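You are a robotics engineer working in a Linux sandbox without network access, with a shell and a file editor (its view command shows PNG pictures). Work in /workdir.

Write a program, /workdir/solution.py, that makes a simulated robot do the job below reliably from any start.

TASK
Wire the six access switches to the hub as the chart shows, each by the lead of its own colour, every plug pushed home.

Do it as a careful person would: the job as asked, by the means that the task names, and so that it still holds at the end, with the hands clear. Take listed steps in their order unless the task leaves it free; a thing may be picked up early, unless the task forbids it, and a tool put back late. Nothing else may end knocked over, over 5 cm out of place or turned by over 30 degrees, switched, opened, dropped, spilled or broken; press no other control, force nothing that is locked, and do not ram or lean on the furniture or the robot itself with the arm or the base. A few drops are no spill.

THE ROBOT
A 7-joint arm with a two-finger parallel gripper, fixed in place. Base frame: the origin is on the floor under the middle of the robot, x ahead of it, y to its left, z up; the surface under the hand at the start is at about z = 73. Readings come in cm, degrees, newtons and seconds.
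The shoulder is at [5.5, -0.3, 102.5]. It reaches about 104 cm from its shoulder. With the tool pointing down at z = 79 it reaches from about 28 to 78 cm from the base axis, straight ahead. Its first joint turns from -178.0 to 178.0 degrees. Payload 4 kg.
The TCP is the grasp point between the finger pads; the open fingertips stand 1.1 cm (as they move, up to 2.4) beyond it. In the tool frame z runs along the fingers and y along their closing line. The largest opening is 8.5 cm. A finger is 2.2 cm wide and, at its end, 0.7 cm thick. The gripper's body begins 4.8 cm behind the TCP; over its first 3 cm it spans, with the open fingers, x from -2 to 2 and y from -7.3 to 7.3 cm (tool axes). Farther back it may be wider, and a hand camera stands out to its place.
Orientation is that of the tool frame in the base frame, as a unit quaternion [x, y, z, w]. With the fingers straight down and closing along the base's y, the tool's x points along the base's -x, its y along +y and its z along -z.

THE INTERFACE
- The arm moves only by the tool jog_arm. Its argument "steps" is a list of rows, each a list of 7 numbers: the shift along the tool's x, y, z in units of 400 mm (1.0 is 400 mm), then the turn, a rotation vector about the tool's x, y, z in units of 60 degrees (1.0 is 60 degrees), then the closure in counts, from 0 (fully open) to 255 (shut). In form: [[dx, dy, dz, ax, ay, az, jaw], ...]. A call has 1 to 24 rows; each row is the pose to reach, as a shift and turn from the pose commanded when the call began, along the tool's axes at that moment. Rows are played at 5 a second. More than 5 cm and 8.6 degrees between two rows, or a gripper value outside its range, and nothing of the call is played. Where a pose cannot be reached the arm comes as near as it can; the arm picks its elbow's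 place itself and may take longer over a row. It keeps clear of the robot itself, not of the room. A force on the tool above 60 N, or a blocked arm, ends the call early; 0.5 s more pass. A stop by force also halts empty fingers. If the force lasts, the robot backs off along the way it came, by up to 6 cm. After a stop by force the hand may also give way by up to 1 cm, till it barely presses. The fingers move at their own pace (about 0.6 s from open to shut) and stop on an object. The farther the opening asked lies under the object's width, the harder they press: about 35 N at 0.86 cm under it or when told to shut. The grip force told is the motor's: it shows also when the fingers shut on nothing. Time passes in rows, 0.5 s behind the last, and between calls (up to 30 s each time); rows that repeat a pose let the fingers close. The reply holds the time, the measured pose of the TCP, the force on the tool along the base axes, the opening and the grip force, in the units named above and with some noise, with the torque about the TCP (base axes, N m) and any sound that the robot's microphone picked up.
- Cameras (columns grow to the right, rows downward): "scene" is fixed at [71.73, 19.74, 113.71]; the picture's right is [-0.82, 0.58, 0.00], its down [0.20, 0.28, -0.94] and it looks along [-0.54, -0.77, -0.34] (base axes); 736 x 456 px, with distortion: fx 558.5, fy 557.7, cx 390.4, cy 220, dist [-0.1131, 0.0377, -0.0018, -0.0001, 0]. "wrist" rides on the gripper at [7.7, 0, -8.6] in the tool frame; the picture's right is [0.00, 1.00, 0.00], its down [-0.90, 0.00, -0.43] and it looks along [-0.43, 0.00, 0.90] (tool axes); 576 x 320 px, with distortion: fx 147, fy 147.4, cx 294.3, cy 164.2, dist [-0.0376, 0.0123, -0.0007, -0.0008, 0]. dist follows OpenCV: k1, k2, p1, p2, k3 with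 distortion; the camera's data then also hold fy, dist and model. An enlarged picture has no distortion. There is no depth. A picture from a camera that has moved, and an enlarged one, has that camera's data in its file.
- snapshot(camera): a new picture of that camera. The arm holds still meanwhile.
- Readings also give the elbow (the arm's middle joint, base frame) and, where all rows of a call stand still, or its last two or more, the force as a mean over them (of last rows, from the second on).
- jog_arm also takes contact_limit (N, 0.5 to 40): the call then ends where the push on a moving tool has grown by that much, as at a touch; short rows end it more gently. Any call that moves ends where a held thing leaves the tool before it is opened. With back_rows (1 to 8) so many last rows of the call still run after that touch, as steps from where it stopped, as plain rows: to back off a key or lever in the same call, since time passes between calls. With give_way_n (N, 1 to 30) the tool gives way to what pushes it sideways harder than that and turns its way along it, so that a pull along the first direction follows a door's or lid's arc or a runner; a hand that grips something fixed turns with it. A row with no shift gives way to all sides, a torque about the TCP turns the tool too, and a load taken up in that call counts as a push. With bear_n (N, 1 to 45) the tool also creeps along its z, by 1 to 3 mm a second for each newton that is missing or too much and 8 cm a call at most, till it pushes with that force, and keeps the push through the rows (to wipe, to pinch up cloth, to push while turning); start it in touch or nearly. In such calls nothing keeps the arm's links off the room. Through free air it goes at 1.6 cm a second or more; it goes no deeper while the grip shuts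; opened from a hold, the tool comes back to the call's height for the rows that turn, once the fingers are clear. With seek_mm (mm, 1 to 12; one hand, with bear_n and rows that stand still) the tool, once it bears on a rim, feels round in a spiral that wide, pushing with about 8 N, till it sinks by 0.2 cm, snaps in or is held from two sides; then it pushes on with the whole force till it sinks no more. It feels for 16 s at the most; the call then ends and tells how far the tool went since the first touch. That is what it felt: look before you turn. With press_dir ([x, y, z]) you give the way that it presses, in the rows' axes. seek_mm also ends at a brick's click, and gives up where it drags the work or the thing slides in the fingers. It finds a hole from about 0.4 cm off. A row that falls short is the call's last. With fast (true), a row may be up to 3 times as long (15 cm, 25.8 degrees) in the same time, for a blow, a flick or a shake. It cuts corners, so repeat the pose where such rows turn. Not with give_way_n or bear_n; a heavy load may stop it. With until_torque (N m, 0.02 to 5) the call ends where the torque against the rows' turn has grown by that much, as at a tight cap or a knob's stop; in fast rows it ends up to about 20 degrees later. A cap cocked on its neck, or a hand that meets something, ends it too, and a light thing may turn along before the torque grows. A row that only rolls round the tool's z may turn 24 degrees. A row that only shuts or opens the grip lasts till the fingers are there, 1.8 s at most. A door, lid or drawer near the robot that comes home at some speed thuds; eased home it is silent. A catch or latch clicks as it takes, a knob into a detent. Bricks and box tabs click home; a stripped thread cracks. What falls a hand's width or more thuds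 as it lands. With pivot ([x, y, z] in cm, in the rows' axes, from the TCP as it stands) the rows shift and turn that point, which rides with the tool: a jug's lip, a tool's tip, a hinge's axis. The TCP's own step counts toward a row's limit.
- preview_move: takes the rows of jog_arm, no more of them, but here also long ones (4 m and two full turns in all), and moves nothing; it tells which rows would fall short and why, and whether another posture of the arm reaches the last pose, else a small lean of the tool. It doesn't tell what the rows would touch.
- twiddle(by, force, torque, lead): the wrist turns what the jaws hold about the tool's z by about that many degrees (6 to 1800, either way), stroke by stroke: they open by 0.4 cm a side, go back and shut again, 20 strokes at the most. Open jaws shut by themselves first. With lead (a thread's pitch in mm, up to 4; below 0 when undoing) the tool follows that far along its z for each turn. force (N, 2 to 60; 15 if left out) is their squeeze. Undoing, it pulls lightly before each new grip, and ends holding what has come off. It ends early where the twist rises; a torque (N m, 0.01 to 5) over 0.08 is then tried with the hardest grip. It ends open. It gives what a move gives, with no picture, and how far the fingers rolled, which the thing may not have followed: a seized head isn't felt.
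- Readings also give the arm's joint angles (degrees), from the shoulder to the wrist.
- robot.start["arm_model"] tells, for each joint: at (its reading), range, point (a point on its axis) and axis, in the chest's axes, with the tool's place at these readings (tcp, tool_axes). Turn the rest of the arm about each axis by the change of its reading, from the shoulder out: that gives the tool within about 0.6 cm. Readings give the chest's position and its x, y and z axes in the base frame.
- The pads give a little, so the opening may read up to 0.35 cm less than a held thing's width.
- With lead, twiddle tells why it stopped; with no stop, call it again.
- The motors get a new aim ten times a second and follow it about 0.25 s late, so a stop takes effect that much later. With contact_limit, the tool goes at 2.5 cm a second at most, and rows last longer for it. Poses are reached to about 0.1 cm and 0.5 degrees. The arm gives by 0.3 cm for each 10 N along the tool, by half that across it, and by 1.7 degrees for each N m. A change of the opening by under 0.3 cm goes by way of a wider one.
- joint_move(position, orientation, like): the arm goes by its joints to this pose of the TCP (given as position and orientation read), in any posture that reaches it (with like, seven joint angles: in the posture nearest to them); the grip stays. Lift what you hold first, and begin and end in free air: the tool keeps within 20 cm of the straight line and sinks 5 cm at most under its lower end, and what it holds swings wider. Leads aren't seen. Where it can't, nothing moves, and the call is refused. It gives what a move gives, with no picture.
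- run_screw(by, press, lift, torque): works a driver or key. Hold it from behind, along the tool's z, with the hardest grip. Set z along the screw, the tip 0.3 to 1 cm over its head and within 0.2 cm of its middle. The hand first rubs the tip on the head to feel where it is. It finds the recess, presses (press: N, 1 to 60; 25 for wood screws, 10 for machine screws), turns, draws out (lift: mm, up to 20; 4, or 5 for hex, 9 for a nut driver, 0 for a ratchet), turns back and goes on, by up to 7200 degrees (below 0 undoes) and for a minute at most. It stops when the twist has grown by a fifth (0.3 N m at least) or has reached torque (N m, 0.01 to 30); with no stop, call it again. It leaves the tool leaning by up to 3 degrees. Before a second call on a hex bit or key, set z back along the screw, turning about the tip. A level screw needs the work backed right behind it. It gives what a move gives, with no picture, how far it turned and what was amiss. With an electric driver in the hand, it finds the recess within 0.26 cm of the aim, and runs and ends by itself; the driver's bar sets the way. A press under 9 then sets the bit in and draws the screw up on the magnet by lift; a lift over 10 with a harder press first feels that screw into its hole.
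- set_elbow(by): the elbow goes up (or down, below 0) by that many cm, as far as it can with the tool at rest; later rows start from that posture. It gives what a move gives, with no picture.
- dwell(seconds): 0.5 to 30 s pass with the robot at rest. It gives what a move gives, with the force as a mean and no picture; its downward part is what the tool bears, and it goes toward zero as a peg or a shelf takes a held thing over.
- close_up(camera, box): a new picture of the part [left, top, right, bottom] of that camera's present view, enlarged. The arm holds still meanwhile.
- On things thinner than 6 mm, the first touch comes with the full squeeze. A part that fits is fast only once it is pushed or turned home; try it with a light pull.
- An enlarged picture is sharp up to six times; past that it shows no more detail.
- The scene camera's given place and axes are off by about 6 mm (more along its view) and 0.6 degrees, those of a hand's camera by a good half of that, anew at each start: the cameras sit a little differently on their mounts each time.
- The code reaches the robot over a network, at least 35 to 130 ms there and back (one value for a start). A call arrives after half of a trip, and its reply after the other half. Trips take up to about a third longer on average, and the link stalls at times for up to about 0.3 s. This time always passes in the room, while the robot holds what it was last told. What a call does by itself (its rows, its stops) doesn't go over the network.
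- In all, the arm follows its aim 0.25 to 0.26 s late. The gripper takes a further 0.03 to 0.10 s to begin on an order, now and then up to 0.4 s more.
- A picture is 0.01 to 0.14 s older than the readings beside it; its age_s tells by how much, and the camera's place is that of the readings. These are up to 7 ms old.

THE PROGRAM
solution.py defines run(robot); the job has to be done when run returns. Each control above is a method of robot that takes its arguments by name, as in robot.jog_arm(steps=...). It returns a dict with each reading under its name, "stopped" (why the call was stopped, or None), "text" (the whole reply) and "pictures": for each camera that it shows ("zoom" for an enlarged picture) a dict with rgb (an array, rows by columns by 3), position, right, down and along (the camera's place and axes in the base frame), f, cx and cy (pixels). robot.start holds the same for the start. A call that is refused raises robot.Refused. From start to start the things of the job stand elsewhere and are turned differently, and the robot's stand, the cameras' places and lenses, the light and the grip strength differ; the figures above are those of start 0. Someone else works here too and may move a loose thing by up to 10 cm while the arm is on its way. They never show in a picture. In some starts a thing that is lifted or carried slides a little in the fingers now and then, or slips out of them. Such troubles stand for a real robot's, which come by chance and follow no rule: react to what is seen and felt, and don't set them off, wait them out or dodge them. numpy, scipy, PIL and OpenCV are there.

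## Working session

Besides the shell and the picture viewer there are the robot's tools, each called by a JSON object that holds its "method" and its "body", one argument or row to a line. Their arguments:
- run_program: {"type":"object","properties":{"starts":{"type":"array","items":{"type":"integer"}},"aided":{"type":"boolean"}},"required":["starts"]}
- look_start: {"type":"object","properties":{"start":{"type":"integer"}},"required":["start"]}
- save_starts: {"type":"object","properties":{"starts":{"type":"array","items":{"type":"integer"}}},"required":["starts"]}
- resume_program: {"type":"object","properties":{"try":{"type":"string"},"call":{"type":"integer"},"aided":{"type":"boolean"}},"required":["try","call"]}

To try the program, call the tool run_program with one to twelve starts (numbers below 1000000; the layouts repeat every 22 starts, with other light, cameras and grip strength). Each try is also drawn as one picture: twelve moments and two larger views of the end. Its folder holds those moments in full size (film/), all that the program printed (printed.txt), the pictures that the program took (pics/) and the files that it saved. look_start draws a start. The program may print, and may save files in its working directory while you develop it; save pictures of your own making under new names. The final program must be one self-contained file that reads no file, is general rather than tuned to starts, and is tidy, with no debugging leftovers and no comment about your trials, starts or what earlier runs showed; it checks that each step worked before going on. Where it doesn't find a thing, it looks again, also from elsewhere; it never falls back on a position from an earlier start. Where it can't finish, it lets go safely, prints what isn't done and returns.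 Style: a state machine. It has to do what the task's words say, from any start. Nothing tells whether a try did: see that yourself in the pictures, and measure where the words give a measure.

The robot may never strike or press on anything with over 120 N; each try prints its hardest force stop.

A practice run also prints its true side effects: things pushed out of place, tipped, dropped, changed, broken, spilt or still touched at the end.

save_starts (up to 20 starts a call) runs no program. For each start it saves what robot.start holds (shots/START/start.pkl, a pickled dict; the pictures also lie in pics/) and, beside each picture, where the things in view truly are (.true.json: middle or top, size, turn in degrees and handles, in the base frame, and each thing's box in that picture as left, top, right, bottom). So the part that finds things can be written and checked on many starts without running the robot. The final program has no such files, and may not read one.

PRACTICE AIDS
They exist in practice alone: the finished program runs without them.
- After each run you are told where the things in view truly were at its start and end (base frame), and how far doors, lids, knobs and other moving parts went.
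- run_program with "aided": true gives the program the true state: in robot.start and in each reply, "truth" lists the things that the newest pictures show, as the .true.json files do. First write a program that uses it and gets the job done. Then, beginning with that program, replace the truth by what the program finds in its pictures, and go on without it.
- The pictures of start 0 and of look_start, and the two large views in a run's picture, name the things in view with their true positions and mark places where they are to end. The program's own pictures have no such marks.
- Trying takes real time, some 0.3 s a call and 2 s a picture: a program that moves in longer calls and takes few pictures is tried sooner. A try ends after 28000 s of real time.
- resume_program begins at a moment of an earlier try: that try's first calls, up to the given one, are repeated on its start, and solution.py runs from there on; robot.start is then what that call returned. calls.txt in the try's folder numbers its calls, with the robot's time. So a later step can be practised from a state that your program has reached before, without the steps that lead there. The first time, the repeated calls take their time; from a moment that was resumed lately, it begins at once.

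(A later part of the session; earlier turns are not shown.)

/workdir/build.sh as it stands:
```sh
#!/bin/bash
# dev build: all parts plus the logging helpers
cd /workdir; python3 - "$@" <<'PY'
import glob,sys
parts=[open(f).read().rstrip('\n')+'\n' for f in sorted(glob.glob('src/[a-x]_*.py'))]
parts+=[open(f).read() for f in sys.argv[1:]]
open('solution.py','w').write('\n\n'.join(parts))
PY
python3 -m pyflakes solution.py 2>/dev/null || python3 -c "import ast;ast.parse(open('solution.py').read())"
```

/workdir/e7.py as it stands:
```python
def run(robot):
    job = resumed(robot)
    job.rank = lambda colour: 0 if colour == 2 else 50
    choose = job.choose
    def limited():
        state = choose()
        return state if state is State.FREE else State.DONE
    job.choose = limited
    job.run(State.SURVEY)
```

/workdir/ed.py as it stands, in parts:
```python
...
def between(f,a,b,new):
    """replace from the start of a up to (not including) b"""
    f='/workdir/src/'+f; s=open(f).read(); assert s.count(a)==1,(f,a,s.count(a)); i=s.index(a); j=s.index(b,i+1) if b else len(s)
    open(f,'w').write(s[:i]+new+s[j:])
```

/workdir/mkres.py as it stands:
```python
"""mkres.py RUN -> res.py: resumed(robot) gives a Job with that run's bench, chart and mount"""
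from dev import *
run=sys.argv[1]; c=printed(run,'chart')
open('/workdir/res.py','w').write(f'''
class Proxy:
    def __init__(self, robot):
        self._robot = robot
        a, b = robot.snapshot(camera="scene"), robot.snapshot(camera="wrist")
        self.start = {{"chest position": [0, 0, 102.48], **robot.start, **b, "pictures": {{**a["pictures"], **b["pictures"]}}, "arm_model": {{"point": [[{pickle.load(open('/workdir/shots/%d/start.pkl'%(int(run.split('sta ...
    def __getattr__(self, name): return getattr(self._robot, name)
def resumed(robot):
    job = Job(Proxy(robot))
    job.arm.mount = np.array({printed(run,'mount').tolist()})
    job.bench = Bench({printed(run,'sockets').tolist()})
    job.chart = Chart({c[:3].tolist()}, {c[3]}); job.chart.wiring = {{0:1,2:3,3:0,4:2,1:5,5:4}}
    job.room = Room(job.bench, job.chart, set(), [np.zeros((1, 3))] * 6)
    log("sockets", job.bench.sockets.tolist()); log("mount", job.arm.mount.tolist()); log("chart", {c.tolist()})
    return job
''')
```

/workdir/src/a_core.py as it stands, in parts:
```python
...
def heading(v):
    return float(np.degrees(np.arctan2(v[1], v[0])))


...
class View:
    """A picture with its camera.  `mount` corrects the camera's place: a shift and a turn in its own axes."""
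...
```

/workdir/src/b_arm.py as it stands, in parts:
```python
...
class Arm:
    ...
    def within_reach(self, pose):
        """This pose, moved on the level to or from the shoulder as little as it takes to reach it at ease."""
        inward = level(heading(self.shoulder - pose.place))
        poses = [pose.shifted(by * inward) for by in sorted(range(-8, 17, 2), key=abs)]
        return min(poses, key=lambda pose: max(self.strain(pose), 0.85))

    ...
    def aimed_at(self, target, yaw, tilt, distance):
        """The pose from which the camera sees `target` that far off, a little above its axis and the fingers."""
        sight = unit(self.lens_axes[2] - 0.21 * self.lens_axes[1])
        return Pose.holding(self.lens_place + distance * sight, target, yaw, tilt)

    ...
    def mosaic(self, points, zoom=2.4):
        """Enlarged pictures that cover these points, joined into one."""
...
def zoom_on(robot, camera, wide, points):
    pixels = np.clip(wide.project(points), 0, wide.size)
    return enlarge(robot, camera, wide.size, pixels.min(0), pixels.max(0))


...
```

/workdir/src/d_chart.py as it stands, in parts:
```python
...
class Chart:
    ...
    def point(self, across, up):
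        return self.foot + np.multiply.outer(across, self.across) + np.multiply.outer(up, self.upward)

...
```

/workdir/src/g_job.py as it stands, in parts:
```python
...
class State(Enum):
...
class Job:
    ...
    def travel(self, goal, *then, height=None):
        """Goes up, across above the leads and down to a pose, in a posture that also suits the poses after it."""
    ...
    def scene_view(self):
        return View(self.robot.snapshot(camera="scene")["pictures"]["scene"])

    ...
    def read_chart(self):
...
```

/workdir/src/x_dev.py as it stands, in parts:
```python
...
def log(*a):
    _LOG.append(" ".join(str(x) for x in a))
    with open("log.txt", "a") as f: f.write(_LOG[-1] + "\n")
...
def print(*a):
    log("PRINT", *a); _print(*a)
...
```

```bash
cd /workdir && cat src/f_room.py
```

```text
# ---------------------------------------------------------------- room for the hand

def hand_balls(width):
    """Balls that fill the hand and its mouth: centres in the tool frame, radii, and which are fingertips."""
    half = width / 2
    finger = [(x, half + 0.35, z, 0.35) for x in (0.28, 0.82) for z in (2.1, 1.6, 1.05, 0.5)]
    finger += [(0.55, half + 0.7, -0.2, 0.7), (0.55, half + 0.75, -1.2, 0.75), (0.6, half + 1.2, -2.0, 0.85),
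               (1.1, 0.7 * half + 0.9, -3.5, 1.0), (1.1, 0.4 * half + 1.2, -5.2, 1.0), (0.4, 4.6, -7.3, 1.5)]
    finger += [(0.4, y, z, 0.9) for y, z in np.linspace((half + 2.4, -2.7), (5.5 + 0.25 * half, -6.4), 5)]
    balls = [(sx * x, sy * y, z, r) for x, y, z, r in finger for sx in (-1, 1) for sy in (-1, 1)]
    balls += [(0, y, -7.4, 2.2) for y in (-2.4, 0, 2.4)] + [(0, 0, z, 3.9) for z in (-11.5, -14)]
    balls += [(0, 0, z, 4.9) for z in range(-17, -38, -4)] + [(8, 0, -9.7, 2.0), (5.5, 0, -11, 1.3)]
    balls += [(-4.1, y, z, 1.6) for y in (-1.3, 0, 1.3) for z in (-9.7, -11.4)]
    balls += [(6, y, -15.5, 2.4) for y in (-3, 0, 3)] + [(x, 0, z, 0.5) for x in (-0.5, 0.5) for z in (1.2, 0, -1.2, -2.4)]
    balls = np.array(balls, float)
    return balls[:, :3], balls[:, 3], balls[:, 3] < 0.5


def box_distance(points, low, high):
    return np.linalg.norm(np.maximum(np.maximum(np.subtract(low, points), np.subtract(points, high)), 0), axis=-1)


def post_distance(points, top, radius):
    offset = points - top
    return np.hypot(np.maximum(np.hypot(offset[..., 0], offset[..., 1]) - radius, 0), np.maximum(offset[..., 2], 0))


class Room:
    """What the hand has to keep off: the firm things, and the leads, which give way."""

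    def __init__(self, bench, chart, taken, cables):
        self.bench, self.chart, self.taken, self.cables = bench, chart, taken, cables
        self.trees = [cKDTree(points) for points in cables]
        self.top = max([bench.table_z, *(np.sort(points[:, 2])[-5] for points in cables if len(points) > 5)])

    def with_cables(self, cables):
        return Room(self.bench, self.chart, self.taken, [np.vstack(both) for both in zip(self.cables, cables)])

    def without_flat_cables(self):
        return Room(self.bench, self.chart, self.taken,
                    [points[points[:, 2] > self.bench.table_z + 1.2] for points in self.cables])

    def clearance(self, points, but=None):
        """Distance to the hub, the switches, the chart and the standing plugs but the one in socket `but`."""
        bench = self.bench
        local = bench.local(points)
        folded = np.concatenate([np.abs(local[..., :1]), local[..., 1:]], -1)
        distances = [self.chart.clearance(points) - 0.4, box_distance(local, *HUB_BOX), box_distance(folded, *HUB_FEET)]
        for cap, socket in zip(bench.caps, bench.local(bench.sockets[6:])):
            distances.append(post_distance(points, cap, CAP_RADIUS + 0.5))
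            distances.append(box_distance(local - socket, *BLOCK_BOX))
        for index in self.taken - {but}:
            top = bench.sockets[index] + (BARREL_LENGTH + RELIEF_LENGTH) * UP
            distances.append(post_distance(points, top, BARREL_RADIUS))
        return np.min(distances, 0)

    def hand_clearance(self, poses, width, but=None):
        """The least gap between hand and firm things; the fingertips may come nearer, and touch the table."""
        centres, radii, tips = hand_balls(width)
        points = np.array([pose.to_base(centres) for pose in poses])
        gaps = self.clearance(points, but) - radii + 0.2 * tips
        return min(gaps.min(), (points[..., 2] - radii)[:, ~tips].min() - self.bench.table_z)

    def lead_distance(self, points, but=None):
        return np.min([tree.query(points, distance_upper_bound=8)[0].clip(max=8)
                       for colour, tree in enumerate(self.trees) if colour != but], 0)

    def brush(self, poses, width, but=None):
        """How deep the hand dips into leads other than the one of colour `but`, summed over these poses."""
        centres, radii, _ = hand_balls(width)
        points = np.array([pose.to_base(centres) for pose in poses])
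        return np.maximum(radii - self.lead_distance(points, but), 0).max(1).sum()

    def pinch_gap(self, pose, width, but):
        """The gap between other leads and the space that the fingertips sweep as they shut."""
        span = np.linspace(-width / 2 - 0.7, width / 2 + 0.7, 13)
        points = [(x, y, z) for x in np.linspace(-1.05, 1.05, 6) for y in span for z in (2.35, 1.9, 1.4, 0.9)]
        return self.lead_distance(pose.to_base(points), but).min()

    def snare_gap(self, pose, width, but):
        """The gap between other leads and the way down of the fingers' mouth: what crosses that gets caught."""
        mouth = pose.to_base([(0, y, FINGER_CORNER[2]) for y in np.linspace(-width / 2, width / 2, 5)])
        return self.lead_distance(mouth + np.arange(2, 24, 0.5)[:, None, None] * UP, but).min()


# ---------------------------------------------------------------- planning

def plan_route(arm, chart, goal, posture, height):
    """Poses with their postures that lead up to `height`, across and down to a goal, keeping off the chart."""
    centres, radii, _ = hand_balls(arm.width)

    def misses(joints, even, place):
        pose = arm.hand_at(joints)
        points = pose.to_base(centres)
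        crowding = [height - 3 - (points[:, 2] - radii).min(),
                    2.5 - (chart.clearance(points) - radii).min() if chart else 0,
                    (pose.tilt - 65) / 10, *(np.abs(joints) - JOINT_LIMITS) / 2]
        return np.r_[pose.place - place, (joints - even) / 8, 3 * np.maximum(crowding, 0)]

    count = int(max(np.linalg.norm(goal.place - arm.pose.place) / 16, np.abs(posture - arm.joints).max() / 35)) + 1
    route = []
    for even, place in zip(np.linspace(arm.joints, posture, count + 1), np.linspace(arm.pose.place, goal.place, count + 1)):
        joints = least_squares(misses, even, args=(even, np.r_[place[:2], max(place[2], height)]), ftol=1e-3).x
        route.append((arm.hand_at(joints), joints))
    return [step for step in route if not step[0].is_near(arm.pose, 2, 6) and not step[0].is_near(goal, 2, 6)] \
        + [(goal, posture)]


@dataclass
class Grasp:
    """A pose of the hand, its opening, how hard it is to get there, and the plug as it will sit in the tool frame."""
    pose: Pose
    width: float
    cost: float
    held: Plug = None


def tip_corner(tilt):
    """The fingertips' lower corner in the tool frame."""
    return FINGER_CORNER * [np.clip(tilt / 20, -1, 1), 1, 1]


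def nominal_hold(colour, angle, behind):
    """A plug in the tool frame at `angle` to the fingers, whose corner is `behind` its face and flush with its side."""
    way = turn(LEFT, angle) @ UP
    return Plug(colour, FINGER_CORNER + behind * way + BARREL_RADIUS * np.cross(LEFT, way), way)


def opening(skew, play):
    """How wide the fingers open to come down skew on a plug."""
    return (2 * BARREL_RADIUS + 2.2 * abs(np.sin(np.radians(skew)))) / np.cos(np.radians(skew)) + play


def reach_cost(arm, room, pose, width, colour):
    """What it takes to bring the open fingers down to a pose on a lead; inf if they can't get there."""
    descent = [pose.shifted(height * UP) for height in (0, 1.5, 4, 8)]
    gap = room.pinch_gap(pose, width, colour)
    if gap < 0.18:
        return np.inf
    strain, firm = arm.strain(descent[0], descent[-1]), room.hand_clearance(descent, width)
    snare = room.snare_gap(pose, width, colour)
    if strain >= 1 or firm < 0.3 or snare < 0.5:
        return np.inf
    return 2 * strain ** 2 + max(0.8 - firm, 0) + 8 * max(0.5 - gap, 0) + 2 * max(1.2 - snare, 0) \
        + 0.3 * room.brush(descent, width, colour)


def plan_grasp(arm, room, plug, holds):
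    """The best way to take a loose plug so that it can be plugged in, or None.

    `holds` gives a cost for each angle between plug and fingers.  These may come `skew` to the plug, as they turn it
    into line when they shut.
    """
    def choice_cost(choice):
        skew, angle, behind, play = choice
        return abs(skew) / 20 + holds[angle] + abs(behind - 2.1) + 0.6 * (1.4 - play)

    best = None
    for choice in sorted(product((0, 12, -12, 24, -24, 36, -36), holds, (2.1, 1.8, 2.35), (1.4, 0.9, 0.55)),
                         key=choice_cost):
        if best and choice_cost(choice) > best.cost - 0.1:
            break
        skew, angle, behind, play = choice
        tilt = 90 + plug.pitch - angle
        width = opening(skew, play)
        held = nominal_hold(plug.colour, angle, behind)
        pose = Pose.holding(held.at(-behind), plug.at(-behind), heading(plug.way) + skew, tilt)
        pose = pose.shifted(max(room.bench.table_z - pose.to_base(tip_corner(tilt))[2], 0) * UP)
        cost = choice_cost(choice) + reach_cost(arm, room, pose, width, plug.colour)
        if cost < (best.cost if best else np.inf):
            best = Grasp(pose, width, cost, held)
    return best


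def plan_shallow_grasp(arm, room, plug):
    """The best way to shift a plug with the fingertips, or None.

    They keep above the cables that lie beside it, unless the hand has to lean towards the shoulder to reach it.
    """
    table_z, above, best = room.bench.table_z, room.without_flat_cables(), None
    for lean, skew, behind, play, flip in product((0, 13), (0, 15, -15, 30, -30, 45, -45), (1.4, 0.7, 2.1), (1.2, 0.6),
                                                  (0, 180)):
        cost = lean / 10 + abs(skew) / 20 + abs(behind - 1.4) + 0.6 * (1.2 - play) + flip / 360
        if best and cost > best.cost - 0.1:
            continue
        middle = plug.at(-behind)
        tips = np.r_[middle[:2], max(middle[2] - BARREL_RADIUS, table_z + 2 * CABLE_RADIUS)]
        axes = turn(level(heading(middle - arm.shoulder) - 90), lean) @ tool_axes(heading(plug.way) + skew + flip, 0)
        pose, width = Pose(tips - axes @ tip_corner(0), axes), opening(skew, play)
        cost += reach_cost(arm, room if lean else above, pose, width, plug.colour)
        if cost < (best.cost if best else np.inf):
            way = level(heading(plug.way) + skew)
            best = Grasp(pose, width, cost, Plug(plug.colour, middle + behind * way, way).seen_from(pose))
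    return best


def winding_path(arm, room, grasp):
    """Poses that wind a caught cable round the fingers, as far as the wrist turns, and how many degrees that is short.

    The fingers lean off the chart's card and bear on its corner.
    """
    chart, start, held = room.chart, grasp.pose, grasp.held
    tips = start.to_base(tip_corner(0))
    side = chart.side_of(tips)
    corner = chart.foot + side * (CHART_WIDTH / 2 + 1.5) * chart.across - 1.2 * chart.forward
    lean = Rotation.align_vectors([turn(chart.across, 26) @ -UP], [start.axes[:, 2]])[0].as_rotvec()
    ends = np.array([*product((-1.1, 1.1), (-1.25, 1.25), (FINGER_CORNER[2],)), held.at(PIN_LENGTH + 0.2), held.tail])
    angles = np.arange(0, WINDING - side * wrap(heading(start.axes @ held.way) - heading(side * chart.across)), 10)
    poses = []
    for angle in angles:
        share = min(angle / 100, 1)
        axes = Rotation.from_rotvec(share * lean).as_matrix() @ start.axes @ turn(UP, -side * angle)
        place = tips + share * (corner - tips) - axes @ tip_corner(0)
        poses.append(Pose(np.r_[place[:2], room.bench.table_z + 0.3 - (ends @ axes[2]).min()], axes))
    while poses and arm.strain(start, *poses) >= 1:
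        poses.pop()
    return poses, 10 * (len(angles) - len(poses))


def plan_freeing(arm, room, plug):
    """The best grasp of a plug for winding its cable out from under the chart, or None.

    A whole turn takes all of the wrist's range, and fingers that come skew to the plug and begin the turn as they shut.
    """
    side, best = room.chart.side_of(plug.middle), None
    for skew, tilt, facing in product((0, 30, 38, 45), (8, 20, 34, 40), (1, -1)):
        yaw, width = heading(plug.way) + side * skew, opening(skew, 0.9)
        axes = turn(level(yaw), 0 if skew else 8 * side) @ tool_axes(yaw + 90 - 90 * facing, facing * tilt)
        turned = Plug(plug.colour, plug.at(-1.2) + 1.2 * level(yaw), level(yaw))
        corner = np.r_[turned.at(tilt / 80 - 2.0)[:2], room.bench.table_z + (width / 2 + 0.7) * abs(axes[2, 1])]
        pose = Pose(corner - axes @ tip_corner(20 * facing), axes)
        grasp = Grasp(pose, width, skew / 30 + reach_cost(arm, room, pose, width, plug.colour), turned.seen_from(pose))
        if grasp.cost < (best.cost if best else np.inf):
            path, short = winding_path(arm, room, grasp)
            grasp.cost += short / 30 + arm.best_posture(pose, *path)[1] / 2
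            log("  freeing", skew, tilt, facing, round(grasp.cost, 2), short, arm.best_posture(pose, *path)[0].round())
            if short < 170 and (best is None or grasp.cost < best.cost):
                best = grasp
    return best


def plan_pinch(arm, room, colour, line, anchor, tried):
    """The best way to take a lead by its cable near the start of `line`, or None; `tried` are places to shun.

    Cable that the line doesn't account for is taken to hang beyond its start.
    """
    if len(line) < 3:
        return None
    lengths = np.r_[0, np.cumsum(np.linalg.norm(np.diff(line, axis=0), axis=1))]
    reaches = np.zeros(len(line)) if anchor is None else np.linalg.norm(line - anchor, axis=1)
    unseen = max(CABLE_LENGTH - reaches.min() - lengths[-1 if anchor is None else reaches.argmin()] - 2, 0)
    best = None
    for index in range(1, min(len(line) - 1, 22)):
        point, way = line[index], unit(line[index - 1] - line[index + 1])
        beyond = min(lengths[index] + unseen, CABLE_LENGTH - reaches[index] - 3)
        if abs(way[2]) > 0.75 or room.clearance(point) < 0.3 or beyond > CABLE_LENGTH - 16:
            continue
        base = lengths[index] / 5 + 3 * sum(np.linalg.norm(point - place) < 2 for place in tried)
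        for skew, tilt, width, flip in product((0, 25, -25, 45, -45), (25, 45, 0, -25), (2.2, 1.3), (0, 180)):
            cost = base + abs(skew) / 30 + abs(tilt - 25) / 60 + 0.5 * (2.2 - width) + flip / 360
            if best and cost > best.cost - 0.1:
                continue
            width += abs(skew) / 30
            corner = np.r_[point[:2], max(point[2] - 0.9, room.bench.table_z)]
            pose = Pose.holding(tip_corner(tilt), corner, heading(way) + skew + flip, tilt)
            cost += reach_cost(arm, room, pose, width, colour)
            if cost < (best.cost if best else np.inf):
                along = level(heading(way) + skew)
                face = corner + 0.4 * UP + (beyond + RELIEF_LENGTH + BARREL_LENGTH) * along
                best = Grasp(pose, width, cost, Plug(colour, face, along).seen_from(pose))
    return best


def overhang(held):
    """The length of cable between the fingers and a held lead's plug."""
    return (held.tail - tip_corner(0)) @ held.way


def plan_laying(arm, room, held, now, other_end, anchored):
    """Where to lay a held end of a lead, whose plug lies as `now`, so that it is easy to take again, or None.

    The cable is stiff and pushes the plug along unless it lies nearly stretched; an anchored one must not go taut.
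    A free end that is not behind the row is dragged there.
    """
    bench, beyond = room.bench, overhang(held)
    stretch = CABLE_LENGTH + (20 if bench.local(other_end)[1] < 2 else 0)
    tilt = float(np.clip(wrap(90 * np.sign(held.way[0]) - np.degrees(np.arctan2(held.way[0], held.way[2]))), -30, 50))
    options = []
    for across, away, lean in product(range(-39, 40, 3), range(8, 27, 2), range(0, 181, 20)):
        way = level(heading(bench.across) + lean)
        plug = Plug(held.colour, bench.point(across, away, BARREL_RADIUS) + way * BARREL_LENGTH / 2, way)
        fingers = plug.tail - beyond * way
        if bench.local(fingers)[1] < 6:
            continue
        span, bend = np.linalg.norm(plug.tail - other_end), abs(wrap(heading(plug.tail - other_end) - heading(way)))
        cost = np.linalg.norm(plug.middle - now.middle) / 20 + abs(away - 14) / 12 + 1 - way[:2] @ now.way[:2]
        if not anchored:
            options.append((cost + abs(way @ bench.away) + bend / 60 + max(stretch - span, 0) / 4, plug))
        elif np.linalg.norm(fingers - other_end) < CABLE_LENGTH - beyond - 6:
            options.append((cost + bend / 20 + abs(CABLE_LENGTH - 10 - span) / 3, plug))
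    if not options:
        return None
    spines = np.array([plug.at(np.arange(-5.0, 3.0)) for _, plug in options])
    space = np.minimum(room.lead_distance(spines, held.colour), room.clearance(spines) - 1).min(1)
    costs = np.array([cost for cost, _ in options]) + 2 * np.maximum(2.5 - space, 0)
    for plug in (options[index][1] for index in costs.argsort()[:80]):
        pose = Pose.holding(held.middle, plug.middle, heading(plug.way) + (180 if held.way[0] < 0 else 0), tilt)
        lowest = pose.to_base([tip_corner(tilt), held.face, held.at(-BARREL_LENGTH)])[:, 2] \
            - [0, BARREL_RADIUS, BARREL_RADIUS]
        pose = pose.shifted((bench.table_z - lowest.min()) * UP)
        if reach_cost(arm, room, pose, 3.0, held.colour) < 2:
            grasp = plan_grasp(arm, room, plug, HOLDS)
            if grasp and grasp.cost < 2:
                return pose
    return None


def plugging_pose(socket, held, yaw):
    """The hand that has the plug `held` (in the tool frame) upright and home in the socket."""
    axes = tool_axes(yaw, -np.degrees(np.arctan2(held.way[0], held.way[2])))
    axes = turn(level(yaw), np.degrees(np.arcsin(held.way[1]))) @ axes
    return Pose(socket - axes @ held.face, axes)


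def stand_off(bench, berth):
    """Where the hand waits before it brings a plug to its socket, pushing other leads aside."""
    return berth.shifted(2.5 * bench.away + (PIN_LENGTH + 2.5) * UP)


def plan_plugging(arm, room, index, held):
    """The best pose of the hand for a plug that is home in a socket, or None.

    The hand leans away from the robot if it can, which tips the cable towards the robot, off the loose leads.
    """
    best = None
    for lean in sorted(range(-180, 180, 10), key=abs):
        cost = (lean / (50 if index < 6 else 75)) ** 2
        if best and cost > best.cost:
            break
        pose = plugging_pose(room.bench.sockets[index], held, heading(room.bench.away) + lean)
        sweep = [stand_off(room.bench, pose), pose, pose.shifted(2 * UP), pose.backed(2), pose.backed(5)]
        firm, strain = room.hand_clearance(sweep, RELEASE_WIDTH, but=index), arm.strain(*sweep)
        if firm > 0.3 and strain < 1:
            cost += 2 * strain ** 2 + max(1.0 - firm, 0) + 0.25 * room.brush(sweep, RELEASE_WIDTH, held.colour)
            if best is None or cost < best.cost:
                best = Grasp(pose, RELEASE_WIDTH, cost, held)
    return best


def plan_berths(arm, room, index, colour):
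    """For each angle of hold with which a plug can go into this socket, the best pose of the hand."""
    berths = {angle: plan_plugging(arm, room, index, nominal_hold(colour, angle, 2.1)) for angle in HOLDS}
    return {angle: berth for angle, berth in berths.items() if berth}


def best_berth(arm, room, index, colour):
    """The best way to take hold of the plug that stands in a socket, or None."""
    return min(plan_berths(arm, room, index, colour).values(), key=lambda berth: berth.cost, default=None)


def hold_costs(berths):
    """What each angle of hold costs more than the best of them."""
    costs = {angle: HOLDS[angle] + berth.cost for angle, berth in berths.items()}
    return {angle: cost - min(costs.values()) for angle, cost in costs.items()}
```

```bash
cd /workdir && cat src/d_chart.py src/x_dev.py && cat src/b_arm.py
```

```text
# ---------------------------------------------------------------- the chart

class Chart:
    """The leaning card: where it stands, and which hub socket it gives each colour."""

    def __init__(self, foot, yaw, lean=CHART_LEAN):
        self.foot, self.across = np.asarray(foot, float), level(yaw)
        self.upward = turn(self.across, -lean) @ UP
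        self.normal, self.forward = np.cross(self.across, self.upward), np.cross(self.across, UP)
        self.wiring = None

    def point(self, across, up):
        return self.foot + np.multiply.outer(across, self.across) + np.multiply.outer(up, self.upward)

    def marks(self):
        """The middle of each row's disc and the end of its line, from the top row down."""
        heights = CHART_TOP_ROW - CHART_PITCH * np.arange(6)
        return np.stack([self.point(np.full(6, x), heights) for x in (CHART_DISC_X, CHART_LINE_END_X)], 1)

    def side_of(self, point):
        return np.sign((point - self.foot) @ self.across)

    def is_behind(self, point):
        """Whether a point lies behind the line of the card's lower edge."""
        return (point - self.foot) @ self.forward < 0.3

    def catches(self, points):
        """Whether a cable comes out at the card's side, having slipped in under its lower edge."""
        across, ahead = np.array([self.across, self.forward]) @ (points - self.foot).T
        log("caught", np.sum((np.abs(np.abs(across) - CHART_WIDTH / 2 - 1.5) < 2) & (ahead < -0.2))) if np.any(ahead < 0.3) else None
        return np.sum((np.abs(np.abs(across) - CHART_WIDTH / 2 - 1.5) < 2) & (ahead < -0.2)) > 15

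    def has_moved(self, before, now):
        """Whether two pictures of a fixed camera show the card's colours in other places; some may be hidden."""
        face = Sheet(self.foot, self.across, self.upward, np.array([-0.5, 0.5]) * CHART_WIDTH, (0, CHART_HEIGHT), 0.3)
        before, now = (view.lookup(view.labels, face.grid(), -1) for view in (before, now))
        log("chart match", np.sum((before == now) & (now >= 0)), np.sum(before >= 0), np.sum(now >= 0))
        return np.sum((before == now) & (now >= 0)) < 0.4 * min(np.sum(before >= 0), np.sum(now >= 0)) - 30

    def clearance(self, points):
        """Distance to the card, with the space behind it counted as part of it."""
        offset = np.asarray(points) - self.foot
        front = offset @ self.normal
        outside = [np.abs(offset @ self.across) - CHART_WIDTH / 2, offset @ self.upward - CHART_HEIGHT,
                   np.maximum(front, -front - 16)]
        return np.linalg.norm(np.maximum(outside, 0), axis=0) + np.minimum(np.max(outside, 0), 0)

    def numeral_scores(self, view, row):
        """How well the numeral in a row's box matches each of 1 to 6."""
        middle = self.point(CHART_BOX_X, CHART_TOP_ROW - CHART_PITCH * row)
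        sheet = Sheet(middle, self.across, -self.upward, (-1.6, 1.6), (-1.9, 1.9), 0.1)
        ink = -view.sample(sheet.grid()).astype(np.float32).mean(2)
        scores = []
        for glyph in NUMERALS:
            pattern = np.array([[mark == "#" for mark in line] for line in glyph.split()], np.float32)
            pattern = cv2.GaussianBlur(cv2.resize(pattern, None, fx=2, fy=2), (0, 0), 0.7)
            scores.append(cv2.matchTemplate(ink, pattern, cv2.TM_CCOEFF_NORMED).max())
        return scores


def chart_rows(view):
    """For each colour seen as a disc with a line to its right: the pixels of the disc and of the line's end."""
    rows = {}
    for colour in range(len(COLOURS)):
        mask = cv2.morphologyEx((view.labels == colour).astype(np.uint8), cv2.MORPH_CLOSE, np.ones((1, 7), np.uint8))
        count, parts, stats, _ = cv2.connectedComponentsWithStats(mask)
        for part in sorted(range(1, count), key=lambda k: -stats[k, cv2.CC_STAT_WIDTH])[:6]:
            shape = (parts == part).astype(np.uint8)
            depth = cv2.distanceTransform(shape, cv2.DIST_L2, 5)
            middle = np.argwhere(depth > 0.6 * depth.max()).mean(0)[::-1]
            pixels = np.argwhere(shape)[:, ::-1]
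            end = pixels[pixels[:, 0] == pixels[:, 0].max()].mean(0)
            if depth.max() > 4 and 7 < (end[0] - middle[0]) / depth.max() < 24 \
                    and middle[0] - pixels[:, 0].min() < 2.5 * depth.max() and len(pixels) < 16 * depth.max() ** 2:
                rows[colour] = (middle, end)
                break
    return rows


def read_chart(view, bench):
    """The chart as this picture shows it, or None if it can't be read for certain."""
    rows = chart_rows(view)
    if len(rows) < len(COLOURS):
        return None
    colours = sorted(rows, key=lambda colour: rows[colour][0][1])
    pixels = np.array([rows[colour] for colour in colours])

    def misses(x):
        return (view.project(Chart(x[:3], *x[3:]).marks()) - pixels).ravel() / view.scale(start[:3])

    start = np.r_[bench.point(0, 32, CHART_FOOT), heading(bench.across), CHART_LEAN]
    fit = least_squares(lambda x: np.r_[misses(x) / 0.15, (x - start)[[2, 4]] / [0.3, 1]], start, loss="soft_l1")
    if np.median(np.abs(misses(fit.x))) > 0.3:
        return None
    chart = Chart(fit.x[:3], *fit.x[3:])
    scores = np.array([chart.numeral_scores(view, row) for row in range(6)])
    numerals = linear_sum_assignment(-scores)[1]
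    if scores[np.arange(6), numerals].min() < 0.6 or np.sum(scores.argmax(1) == numerals) < 5:
        return None
    chart.wiring = {colour: int(numeral) for colour, numeral in zip(colours, numerals)}
    return chart
import pickle, time
np.set_printoptions(precision=3, suppress=True, linewidth=250)
_LOG = []
_N = [0]
_T0 = time.time()
def log(*a):
    _LOG.append(" ".join(str(x) for x in a))
    with open("log.txt", "a") as f: f.write(_LOG[-1] + "\n")
_print = print
def print(*a):
    log("PRINT", *a); _print(*a)
def clock(arm): return f"t={arm.reply.get('clock')} real={time.time()-_T0:.0f}"
def keep_survey(job, views):
    _N[0] += 1
    log("survey", _N[0])
    pickle.dump(dict(home=dict(job.plugged), views=[dict(jpg=cv2.imencode('.png', v.rgb[:, :, ::-1])[1], position=v.told_place, right=v.told_axes[0], down=v.told_axes[1], along=v.told_axes[2], f=v.focal[0], cx=v.centre[0], cy=v.centre[1]) for v in views]), open(f"survey{_N[0]:02d}.pkl", "wb"))
def film(job, tag):
    b = job.bench
    z = zoom_on(job.robot, "scene", job.scene, [b.point(x, y, z) for x in (-36, 36) for y in (-8, 22) for z in (0, 16)])
    cv2.imwrite(f"f{_N[0]:02d}_{tag}.png", z["rgb"][:, :, ::-1])

def log_hold(arm, guess, plug):
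    if plug is None: return log("hold", None, "w", arm.width)
    change, normal = plug.at(PIN_LENGTH) - guess.at(PIN_LENGTH), np.cross(arm.pose.axes[:, 1], guess.way)
    log("hold", "tip", np.round([change @ guess.way, change @ normal, change @ arm.pose.axes[:, 1]], 2), "tilt", np.degrees([plug.way @ normal, plug.way @ arm.pose.axes[:, 1]]).round(1), "fit", round(plug.score, 2), "w", arm.width)

def peek(job, tag):
    ch = job.chart
    z = zoom_on(job.robot, "scene", job.scene, [ch.point(x, 0) + y * ch.forward + h * UP for x in (10, 33) for y in (-5, 6) for h in (-1, 4)])
    cv2.imwrite(f"p_{job.setbacks['free', job.colour]}{tag}.png", z["rgb"][:, :, ::-1])
# ---------------------------------------------------------------- the arm

@dataclass
class Pose:
    """A place of the TCP and the tool's axes there."""
    place: np.ndarray
    axes: np.ndarray

    @classmethod
    def holding(cls, point, target, yaw, tilt):
        """The pose of this yaw and tilt that has a point of the tool frame at `target`."""
        axes = tool_axes(yaw, tilt)
        return cls(target - axes @ point, axes)

    @property
    def yaw(self):
        return heading([-self.axes[1, 1], self.axes[0, 1]])

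    @property
    def tilt(self):
        return angle_between(self.axes[:, 2], -UP)

    def shifted(self, by):
        return Pose(self.place + by, self.axes)

    def backed(self, by):
        return self.shifted(-by * self.axes[:, 2])

    def turn_to(self, other):
        return Rotation.from_matrix(self.axes.T @ other.axes).as_rotvec(degrees=True)

    def is_near(self, other, distance, angle):
        return np.linalg.norm(other.place - self.place) <= distance and np.linalg.norm(self.turn_to(other)) <= angle

    def path_to(self, other, step):
        """Poses on the straight way to another, at most `step` cm and 8 degrees apart; this one is left out."""
        shift, spin = other.place - self.place, self.turn_to(other)
        count = int(max(np.linalg.norm(shift) / step, np.linalg.norm(spin) / 8)) + 1
        return [Pose(self.place + share * shift, self.axes @ Rotation.from_rotvec(np.radians(share * spin)).as_matrix())
                for share in np.arange(1, count + 1) / count]

    def to_base(self, points):
        return self.place + np.asarray(points) @ self.axes.T

    def to_tool(self, points):
        return (np.asarray(points) - self.place) @ self.axes


def ball_joint(first, bend, last):
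    """The turn made by three joints in a row, as in the shoulder and the wrist."""
    return turn(UP, first) @ turn(LEFT, bend) @ turn(UP, last)


def ball_joint_angles(turns):
    """For each of several turns both sets of angles that make it: bent one way, and bent the other."""
    angles = np.degrees([np.arctan2(turns[:, 1, 2], turns[:, 0, 2]), np.arccos(np.clip(turns[:, 2, 2], -1, 1)),
                         np.arctan2(turns[:, 2, 1], -turns[:, 2, 0])]).T
    return np.array([angles, wrap(angles * [1, -1, 1] + [180, 0, 180])])


def triangle_angle(a, b, opposite):
    return np.degrees(np.arccos(np.clip((a * a + b * b - opposite * opposite) / (2 * a * b), -1, 1)))


class Arm:
    """Moves the hand and takes the hand camera's pictures."""

    def __init__(self, robot):
        self.robot = robot
        self.mount = np.zeros(6)
        self.heard, self.stopped = "", False
        self.shoulder = np.array(robot.start["chest position"]) + [robot.start["arm_model"]["point"][0][0], 0, 0]
        self.note(robot.start)
        self.jaw = self.counts(self.width)
        self.wide = View(robot.start["pictures"]["wrist"])
        self.softness = softness(self.wide.rgb)
        log("softness", self.softness)
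        self.lens_place = self.pose.to_tool(self.wide.told_place)
        self.lens_axes = self.wide.told_axes @ self.pose.axes

    def note(self, reply):
        self.pose = Pose(np.array(reply["position"], float), Rotation.from_quat(reply["orientation"]).as_matrix())
        self.joints = np.array(reply["joint angles"], float)
        self.width = reply["grip_width"]
        self.force = np.array(reply.get("mean force", reply["contact_force"]), float)
        self.heard += " ".join(line for line in reply["text"].splitlines() if line.startswith("heard"))
        self.reply = reply  # dev

    def call(self, control, **arguments):
        """Runs one of the robot's moves; False if it was refused or stopped."""
        try:
            reply = control(**arguments)
        except self.robot.Refused as refusal:
            log("REFUSED", refusal)
            return False
        self.note(reply)
        if reply["stopped"] and "contact_limit" not in arguments: log("STOPPED", clock(self), {k: v for k, v in arguments.items() if k != "steps"}, reply["stopped"], self.pose.place, self.force)  # dev
        self.stopped = bool(reply["stopped"])
        return not self.stopped

    # ------------------------------------------------------------ postures

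    def hand_at(self, joints):
        upper = ball_joint(joints[0], joints[1], -joints[2])
        fore = upper @ turn(LEFT, joints[3])
        hand = fore @ ball_joint(-joints[4], joints[5], 180 - joints[6])
        return Pose(self.shoulder + UPPER_ARM * upper[:, 2] + FOREARM * fore[:, 2] + HAND_LENGTH * hand[:, 2], hand)

    def postures(self, pose):
        """Joint angles for a pose: one row for each bend of the wrist and each swing of the elbow."""
        span = pose.backed(HAND_LENGTH).place - self.shoulder
        length = np.linalg.norm(span)
        elbow = 180 - triangle_angle(UPPER_ARM, FOREARM, length)
        lift = angle_between(span, UP) - triangle_angle(UPPER_ARM, length, FOREARM)
        upper = turn(span / length, ELBOW_SWINGS) @ ball_joint(heading(span), lift, 0)
        shoulder = ball_joint_angles(upper)[int(lift < 0)] * [1, 1, -1]
        wrists = ball_joint_angles((upper @ turn(LEFT, elbow)).transpose(0, 2, 1) @ pose.axes)
        return np.vstack([np.column_stack([shoulder, np.full(len(wrist), elbow), wrap([0, 0, 180] + wrist * [-1, 1, -1])])
                          for wrist in wrists])

    def strains(self, poses):
        """For each posture, how near it comes to a limit or to a straight joint: 0 at ease, 1 and more out of reach."""
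        joints = np.abs(np.unwrap([self.postures(pose) for pose in poses], period=360, axis=0))
        limits = 1 - ((JOINT_LIMITS - joints) / JOINT_MARGINS).min(2)
        return np.max([limits, (60 - joints[..., 3]) / 38, (30 - joints[..., 5]) / 30], (0, 1)).clip(min=0)

    def strain(self, *poses):
        return self.strains(poses).min()

    def within_reach(self, pose):
        """This pose, moved on the level to or from the shoulder as little as it takes to reach it at ease."""
        inward = level(heading(self.shoulder - pose.place))
        poses = [pose.shifted(by * inward) for by in sorted(range(-8, 17, 2), key=abs)]
        return min(poses, key=lambda pose: max(self.strain(pose), 0.85))

    def best_posture(self, *poses):
        """The posture for the first pose that serves them all and is near the present one, and its cost."""
        joints, strains = self.postures(poses[0]), self.strains(poses)
        costs = 2 * strains ** 2 + 10 * (strains >= 1) + np.tile(ELBOW_SWINGS / 90, 2) ** 2 + 0.9 * (joints[:, 5] < 0) \
            + np.linalg.norm(joints - self.joints, axis=1) / 250
        return joints[costs.argmin()], costs.min()

    # ------------------------------------------------------------ moves

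    @staticmethod
    def counts(width):
        return float(np.clip(255 * (1 - width / 8.5), 0, 255))

    def jog(self, poses, **options):
        rows = [[*(self.pose.to_tool(pose.place) / 40).tolist(), *(self.pose.turn_to(pose) / 60).tolist(), self.jaw]
                for pose in poses]
        return self.call(self.robot.jog_arm, steps=rows, **options)

    def go(self, *route, step=4.0, limit=None):
        """Goes in straight lines; True if the hand got to the end.  With `limit` it stops at a push of that many N."""
        path = [pose for a, b in zip((self.pose, *route), route) for pose in a.path_to(b, step)]
        options = {} if limit is None else {"contact_limit": limit}
        return all(self.jog(path[k:k + 20], **options) and self.pose.is_near(path[k:k + 20][-1], 1.2, 4)
                   for k in range(0, len(path), 20))

    def swing(self, pose, joints):
        """Goes by the joints to a pose, in the posture nearest to the given one; True if the hand got there."""
        self.call(self.robot.joint_move, position=pose.place.tolist(),
                  orientation=Rotation.from_matrix(pose.axes).as_quat().tolist(), like=joints.tolist())
        if np.abs(self.joints - joints).max() > 12: log("POSTURE", self.joints.round(), joints.round())  # dev
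        return self.pose.is_near(pose, 1.2, 4)

    def press(self, force, rows):
        """Creeps straight down, for the time of so many rows, till the hand bears on something with this force."""
        self.jog([self.pose] * rows, bear_n=force, press_dir=(-self.pose.axes[2]).tolist())

    def grip(self, width):
        self.jaw = self.counts(width)
        self.jog([self.pose] * 2)

    # ------------------------------------------------------------ pictures

    def aimed_at(self, target, yaw, tilt, distance):
        """The pose from which the camera sees `target` that far off, a little above its axis and the fingers."""
        sight = unit(self.lens_axes[2] - 0.21 * self.lens_axes[1])
        return Pose.holding(self.lens_place + distance * sight, target, yaw, tilt)

    def snapshot(self):
        return View(sharpened(self.robot.snapshot(camera="wrist")["pictures"]["wrist"], self.softness), self.mount)

    def wide_view(self):
        """The hand camera's present field of view, with no new picture."""
        self.wide.told_place = self.pose.to_base(self.lens_place)
        self.wide.told_axes = self.lens_axes @ self.pose.axes.T
        self.wide.correct(self.mount)
        return self.wide

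    def close_up(self, points):
        """An enlarged picture that holds these points."""
        return View(sharpened(zoom_on(self.robot, "wrist", self.wide_view(), points), self.softness), self.mount)

    def mosaic(self, points, zoom=2.4):
        """Enlarged pictures that cover these points, joined into one."""
        wide = self.wide_view()
        pixels = np.clip(wide.project(points), 0, wide.size)
        low, high = pixels.min(0), pixels.max(0)
        counts = np.maximum(np.ceil((high - low) * zoom / wide.size - 0.15), 1).astype(int)
        step = (high - low) / counts
        tiles = [enlarge(self.robot, "wrist", wide.size, low + step * cell - 3, low + step * cell + step + 3)
                 for cell in np.ndindex(*counts)]
        tiles = [sharpened(tile, self.softness) for tile in tiles]
        focal = zoom * wide.focal[0]
        corners = np.array([(np.array([[0, 0], wide.size]) - [t["cx"], t["cy"]]) * focal / t["f"] for t in tiles])
        centre = -corners[:, 0].min(0)
        width, height = (corners[:, 1].max(0) + centre).astype(int)
        rgb = np.zeros((height, width, 3), np.uint8)
        for tile in sorted(tiles, key=lambda t: t["f"]):
            gain = focal / tile["f"]
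            warp = np.array([[gain, 0, centre[0] - gain * tile["cx"]], [0, gain, centre[1] - gain * tile["cy"]]])
            cv2.warpAffine(tile["rgb"], warp, (width, height), rgb, cv2.INTER_LINEAR, cv2.BORDER_TRANSPARENT)
        return View({**tiles[-1], "rgb": rgb, "f": focal, "cx": centre[0], "cy": centre[1]}, self.mount)


def enlarge(robot, camera, size, low, high):
    half = size / 2 * np.clip(np.max((high - low) / size), 1 / 6, 1)
    middle = np.clip((low + high) / 2, half, size - half)
    box = [int(round(edge)) for edge in (*(middle - half), *(middle + half))]
    return robot.close_up(camera=camera, box=box)["pictures"]["zoom"]


def zoom_on(robot, camera, wide, points):
    pixels = np.clip(wide.project(points), 0, wide.size)
    return enlarge(robot, camera, wide.size, pixels.min(0), pixels.max(0))


def box_around(points, margin):
    """Points that span the given ones and a margin on the level."""
    return np.concatenate([np.atleast_2d(points) + margin * level(yaw) for yaw in range(0, 360, 45)])
```

```bash
cd /workdir && python3 - <<'E'
from ed import *
between('g_job.py','    def read_chart(self):','    # ------------------------------------------------------------ deciding','''    def read_chart(self):
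        arm, bench = self.arm, self.bench
        self.scene = self.scene_view()
        for yaw, tilt, distance, margin in ((0, 50, 42, 0), (20, 45, 38, 10), (-20, 45, 38, 10), (0, 35, 45, 10)):
            box = [bench.point(x, y, z) for x in (-36 - margin, 26 + margin) for y, z in ((28 - margin, 0), (46, 24))]
            pose = arm.aimed_at(bench.point(-5, 38, 13), heading(bench.away) + yaw, tilt, distance)
            self.travel(arm.within_reach(pose))
            chart = read_chart(arm.mosaic(box, 3.6), bench)
            if chart:
                break
        else:
            chart = read_chart(View(zoom_on(self.robot, "scene", self.scene, box)), bench)
        log("chart", chart and [*map(float, chart.foot), heading(chart.across)])
        log("wiring", chart and chart.wiring)
        self.chart = chart or self.chart
        if self.chart is None:
            print("The chart could not be read.")
            return State.PARK
        return State.SURVEY

''')
E
cat ed.py; sed -n '/def read_chart/,/deciding/p' src/g_job.py; python3 mkres.py 023_start24 && ./build.sh res.py e7.py
```

```text
def sub(f,a,b,n=1):
    f='/workdir/src/'+f; s=open(f).read(); assert s.count(a)>=1,(f,a)
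    if n==1: assert s.count(a)==1,(f,a,s.count(a))
    open(f,'w').write(s.replace(a,b))
def between(f,a,b,new):
    """replace from the start of a up to (not including) b"""
    f='/workdir/src/'+f; s=open(f).read(); assert s.count(a)==1,(f,a,s.count(a)); i=s.index(a); j=s.index(b,i+1) if b else len(s)
    open(f,'w').write(s[:i]+new+s[j:])
    def read_chart(self):
        arm, bench = self.arm, self.bench
        self.scene = self.scene_view()
        for yaw, tilt, distance, margin in ((0, 50, 42, 0), (20, 45, 38, 10), (-20, 45, 38, 10), (0, 35, 45, 10)):
            box = [bench.point(x, y, z) for x in (-36 - margin, 26 + margin) for y, z in ((28 - margin, 0), (46, 24))]
            pose = arm.aimed_at(bench.point(-5, 38, 13), heading(bench.away) + yaw, tilt, distance)
            self.travel(arm.within_reach(pose))
            chart = read_chart(arm.mosaic(box, 3.6), bench)
            if chart:
                break
        else:
            chart = read_chart(View(zoom_on(self.robot, "scene", self.scene, box)), bench)
        log("chart", chart and [*map(float, chart.foot), heading(chart.across)])
        log("wiring", chart and chart.wiring)
        self.chart = chart or self.chart
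        if self.chart is None:
            print("The chart could not be read.")
            return State.PARK
        return State.SURVEY

    # ------------------------------------------------------------ deciding
```

{"method": "resume_program", "body": {
  "try": "023_start24",
  "call": 77
}}

```text
start 24: the program ran to its end; ended at 223 s after 146 calls; force stops 0; side effects: none; picture: runs/031_start24/film.png
truly, at the start (base frame, cm): red lead middle [26.3, -53.9, 73.3]; red plug middle [43.1, -37.7, 73.5], turned 110.0 degrees; red plug middle [9.6, -70.3, 73.5], turned 119.0 degrees; yellow lead middle [27.8, -67.7, 73.3]; yellow plug middle [43.1, -50.1, 73.5], turned -40.0 degrees; yellow plug middle [12.8, -85.4, 73.5], turned 140.0 degrees; green lead middle [21.2, -48.5, 73.4]; green plug middle [35.4, -30.2, 73.5], turned -45.0 degrees; green plug middle [9.1, -68.4, 73.5], turned 147.0 degrees; blue lead middle [8.8, -63.2, 73.8]; blue plug middle [23.8, -71.6, 73.9], turned 11.0 degrees; blue plug middle [-7.6, -74.6, 73.5], turned -37.0 degrees; orange lead middle [22.8, -52.1, 73.3]; orange plug middle [39.9, -36.3, 73.5], turned 54.0 degrees; orange plug middle [5.6, -68.0, 73.5], turned 124.0 degrees; purple lead middle [28.2, -57.5, 73.3]
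truly, at the end (base frame, cm): red lead middle [26.3, -53.9, 73.3]; red plug middle [43.1, -37.7, 73.5], turned 107.0 degrees; red plug middle [9.6, -70.3, 73.5], turned 120.0 degrees; yellow lead middle [23.5, -69.2, 73.3]; yellow plug middle [40.0, -53.5, 73.6], turned -47.0 degrees; yellow plug middle [12.3, -81.8, 73.6], turned -108.0 degrees; green lead middle [21.2, -48.5, 73.3]; green plug middle [35.4, -30.2, 73.6], turned -45.0 degrees; green plug middle [9.1, -68.4, 73.6], turned 147.0 degrees; blue lead middle [8.0, -61.2, 73.5]; blue plug middle [24.8, -67.1, 73.9], turned 88.0 degrees; blue plug middle [-9.5, -73.2, 73.6], turned 145.0 degrees; orange lead middle [22.8, -52.1, 73.3]; orange plug middle [39.9, -36.3, 73.5], turned 47.0 degrees; orange plug middle [5.6, -68.0, 73.5], turned 124.0 degrees; purple lead middle [28.2, -57.5, 73.3]
```

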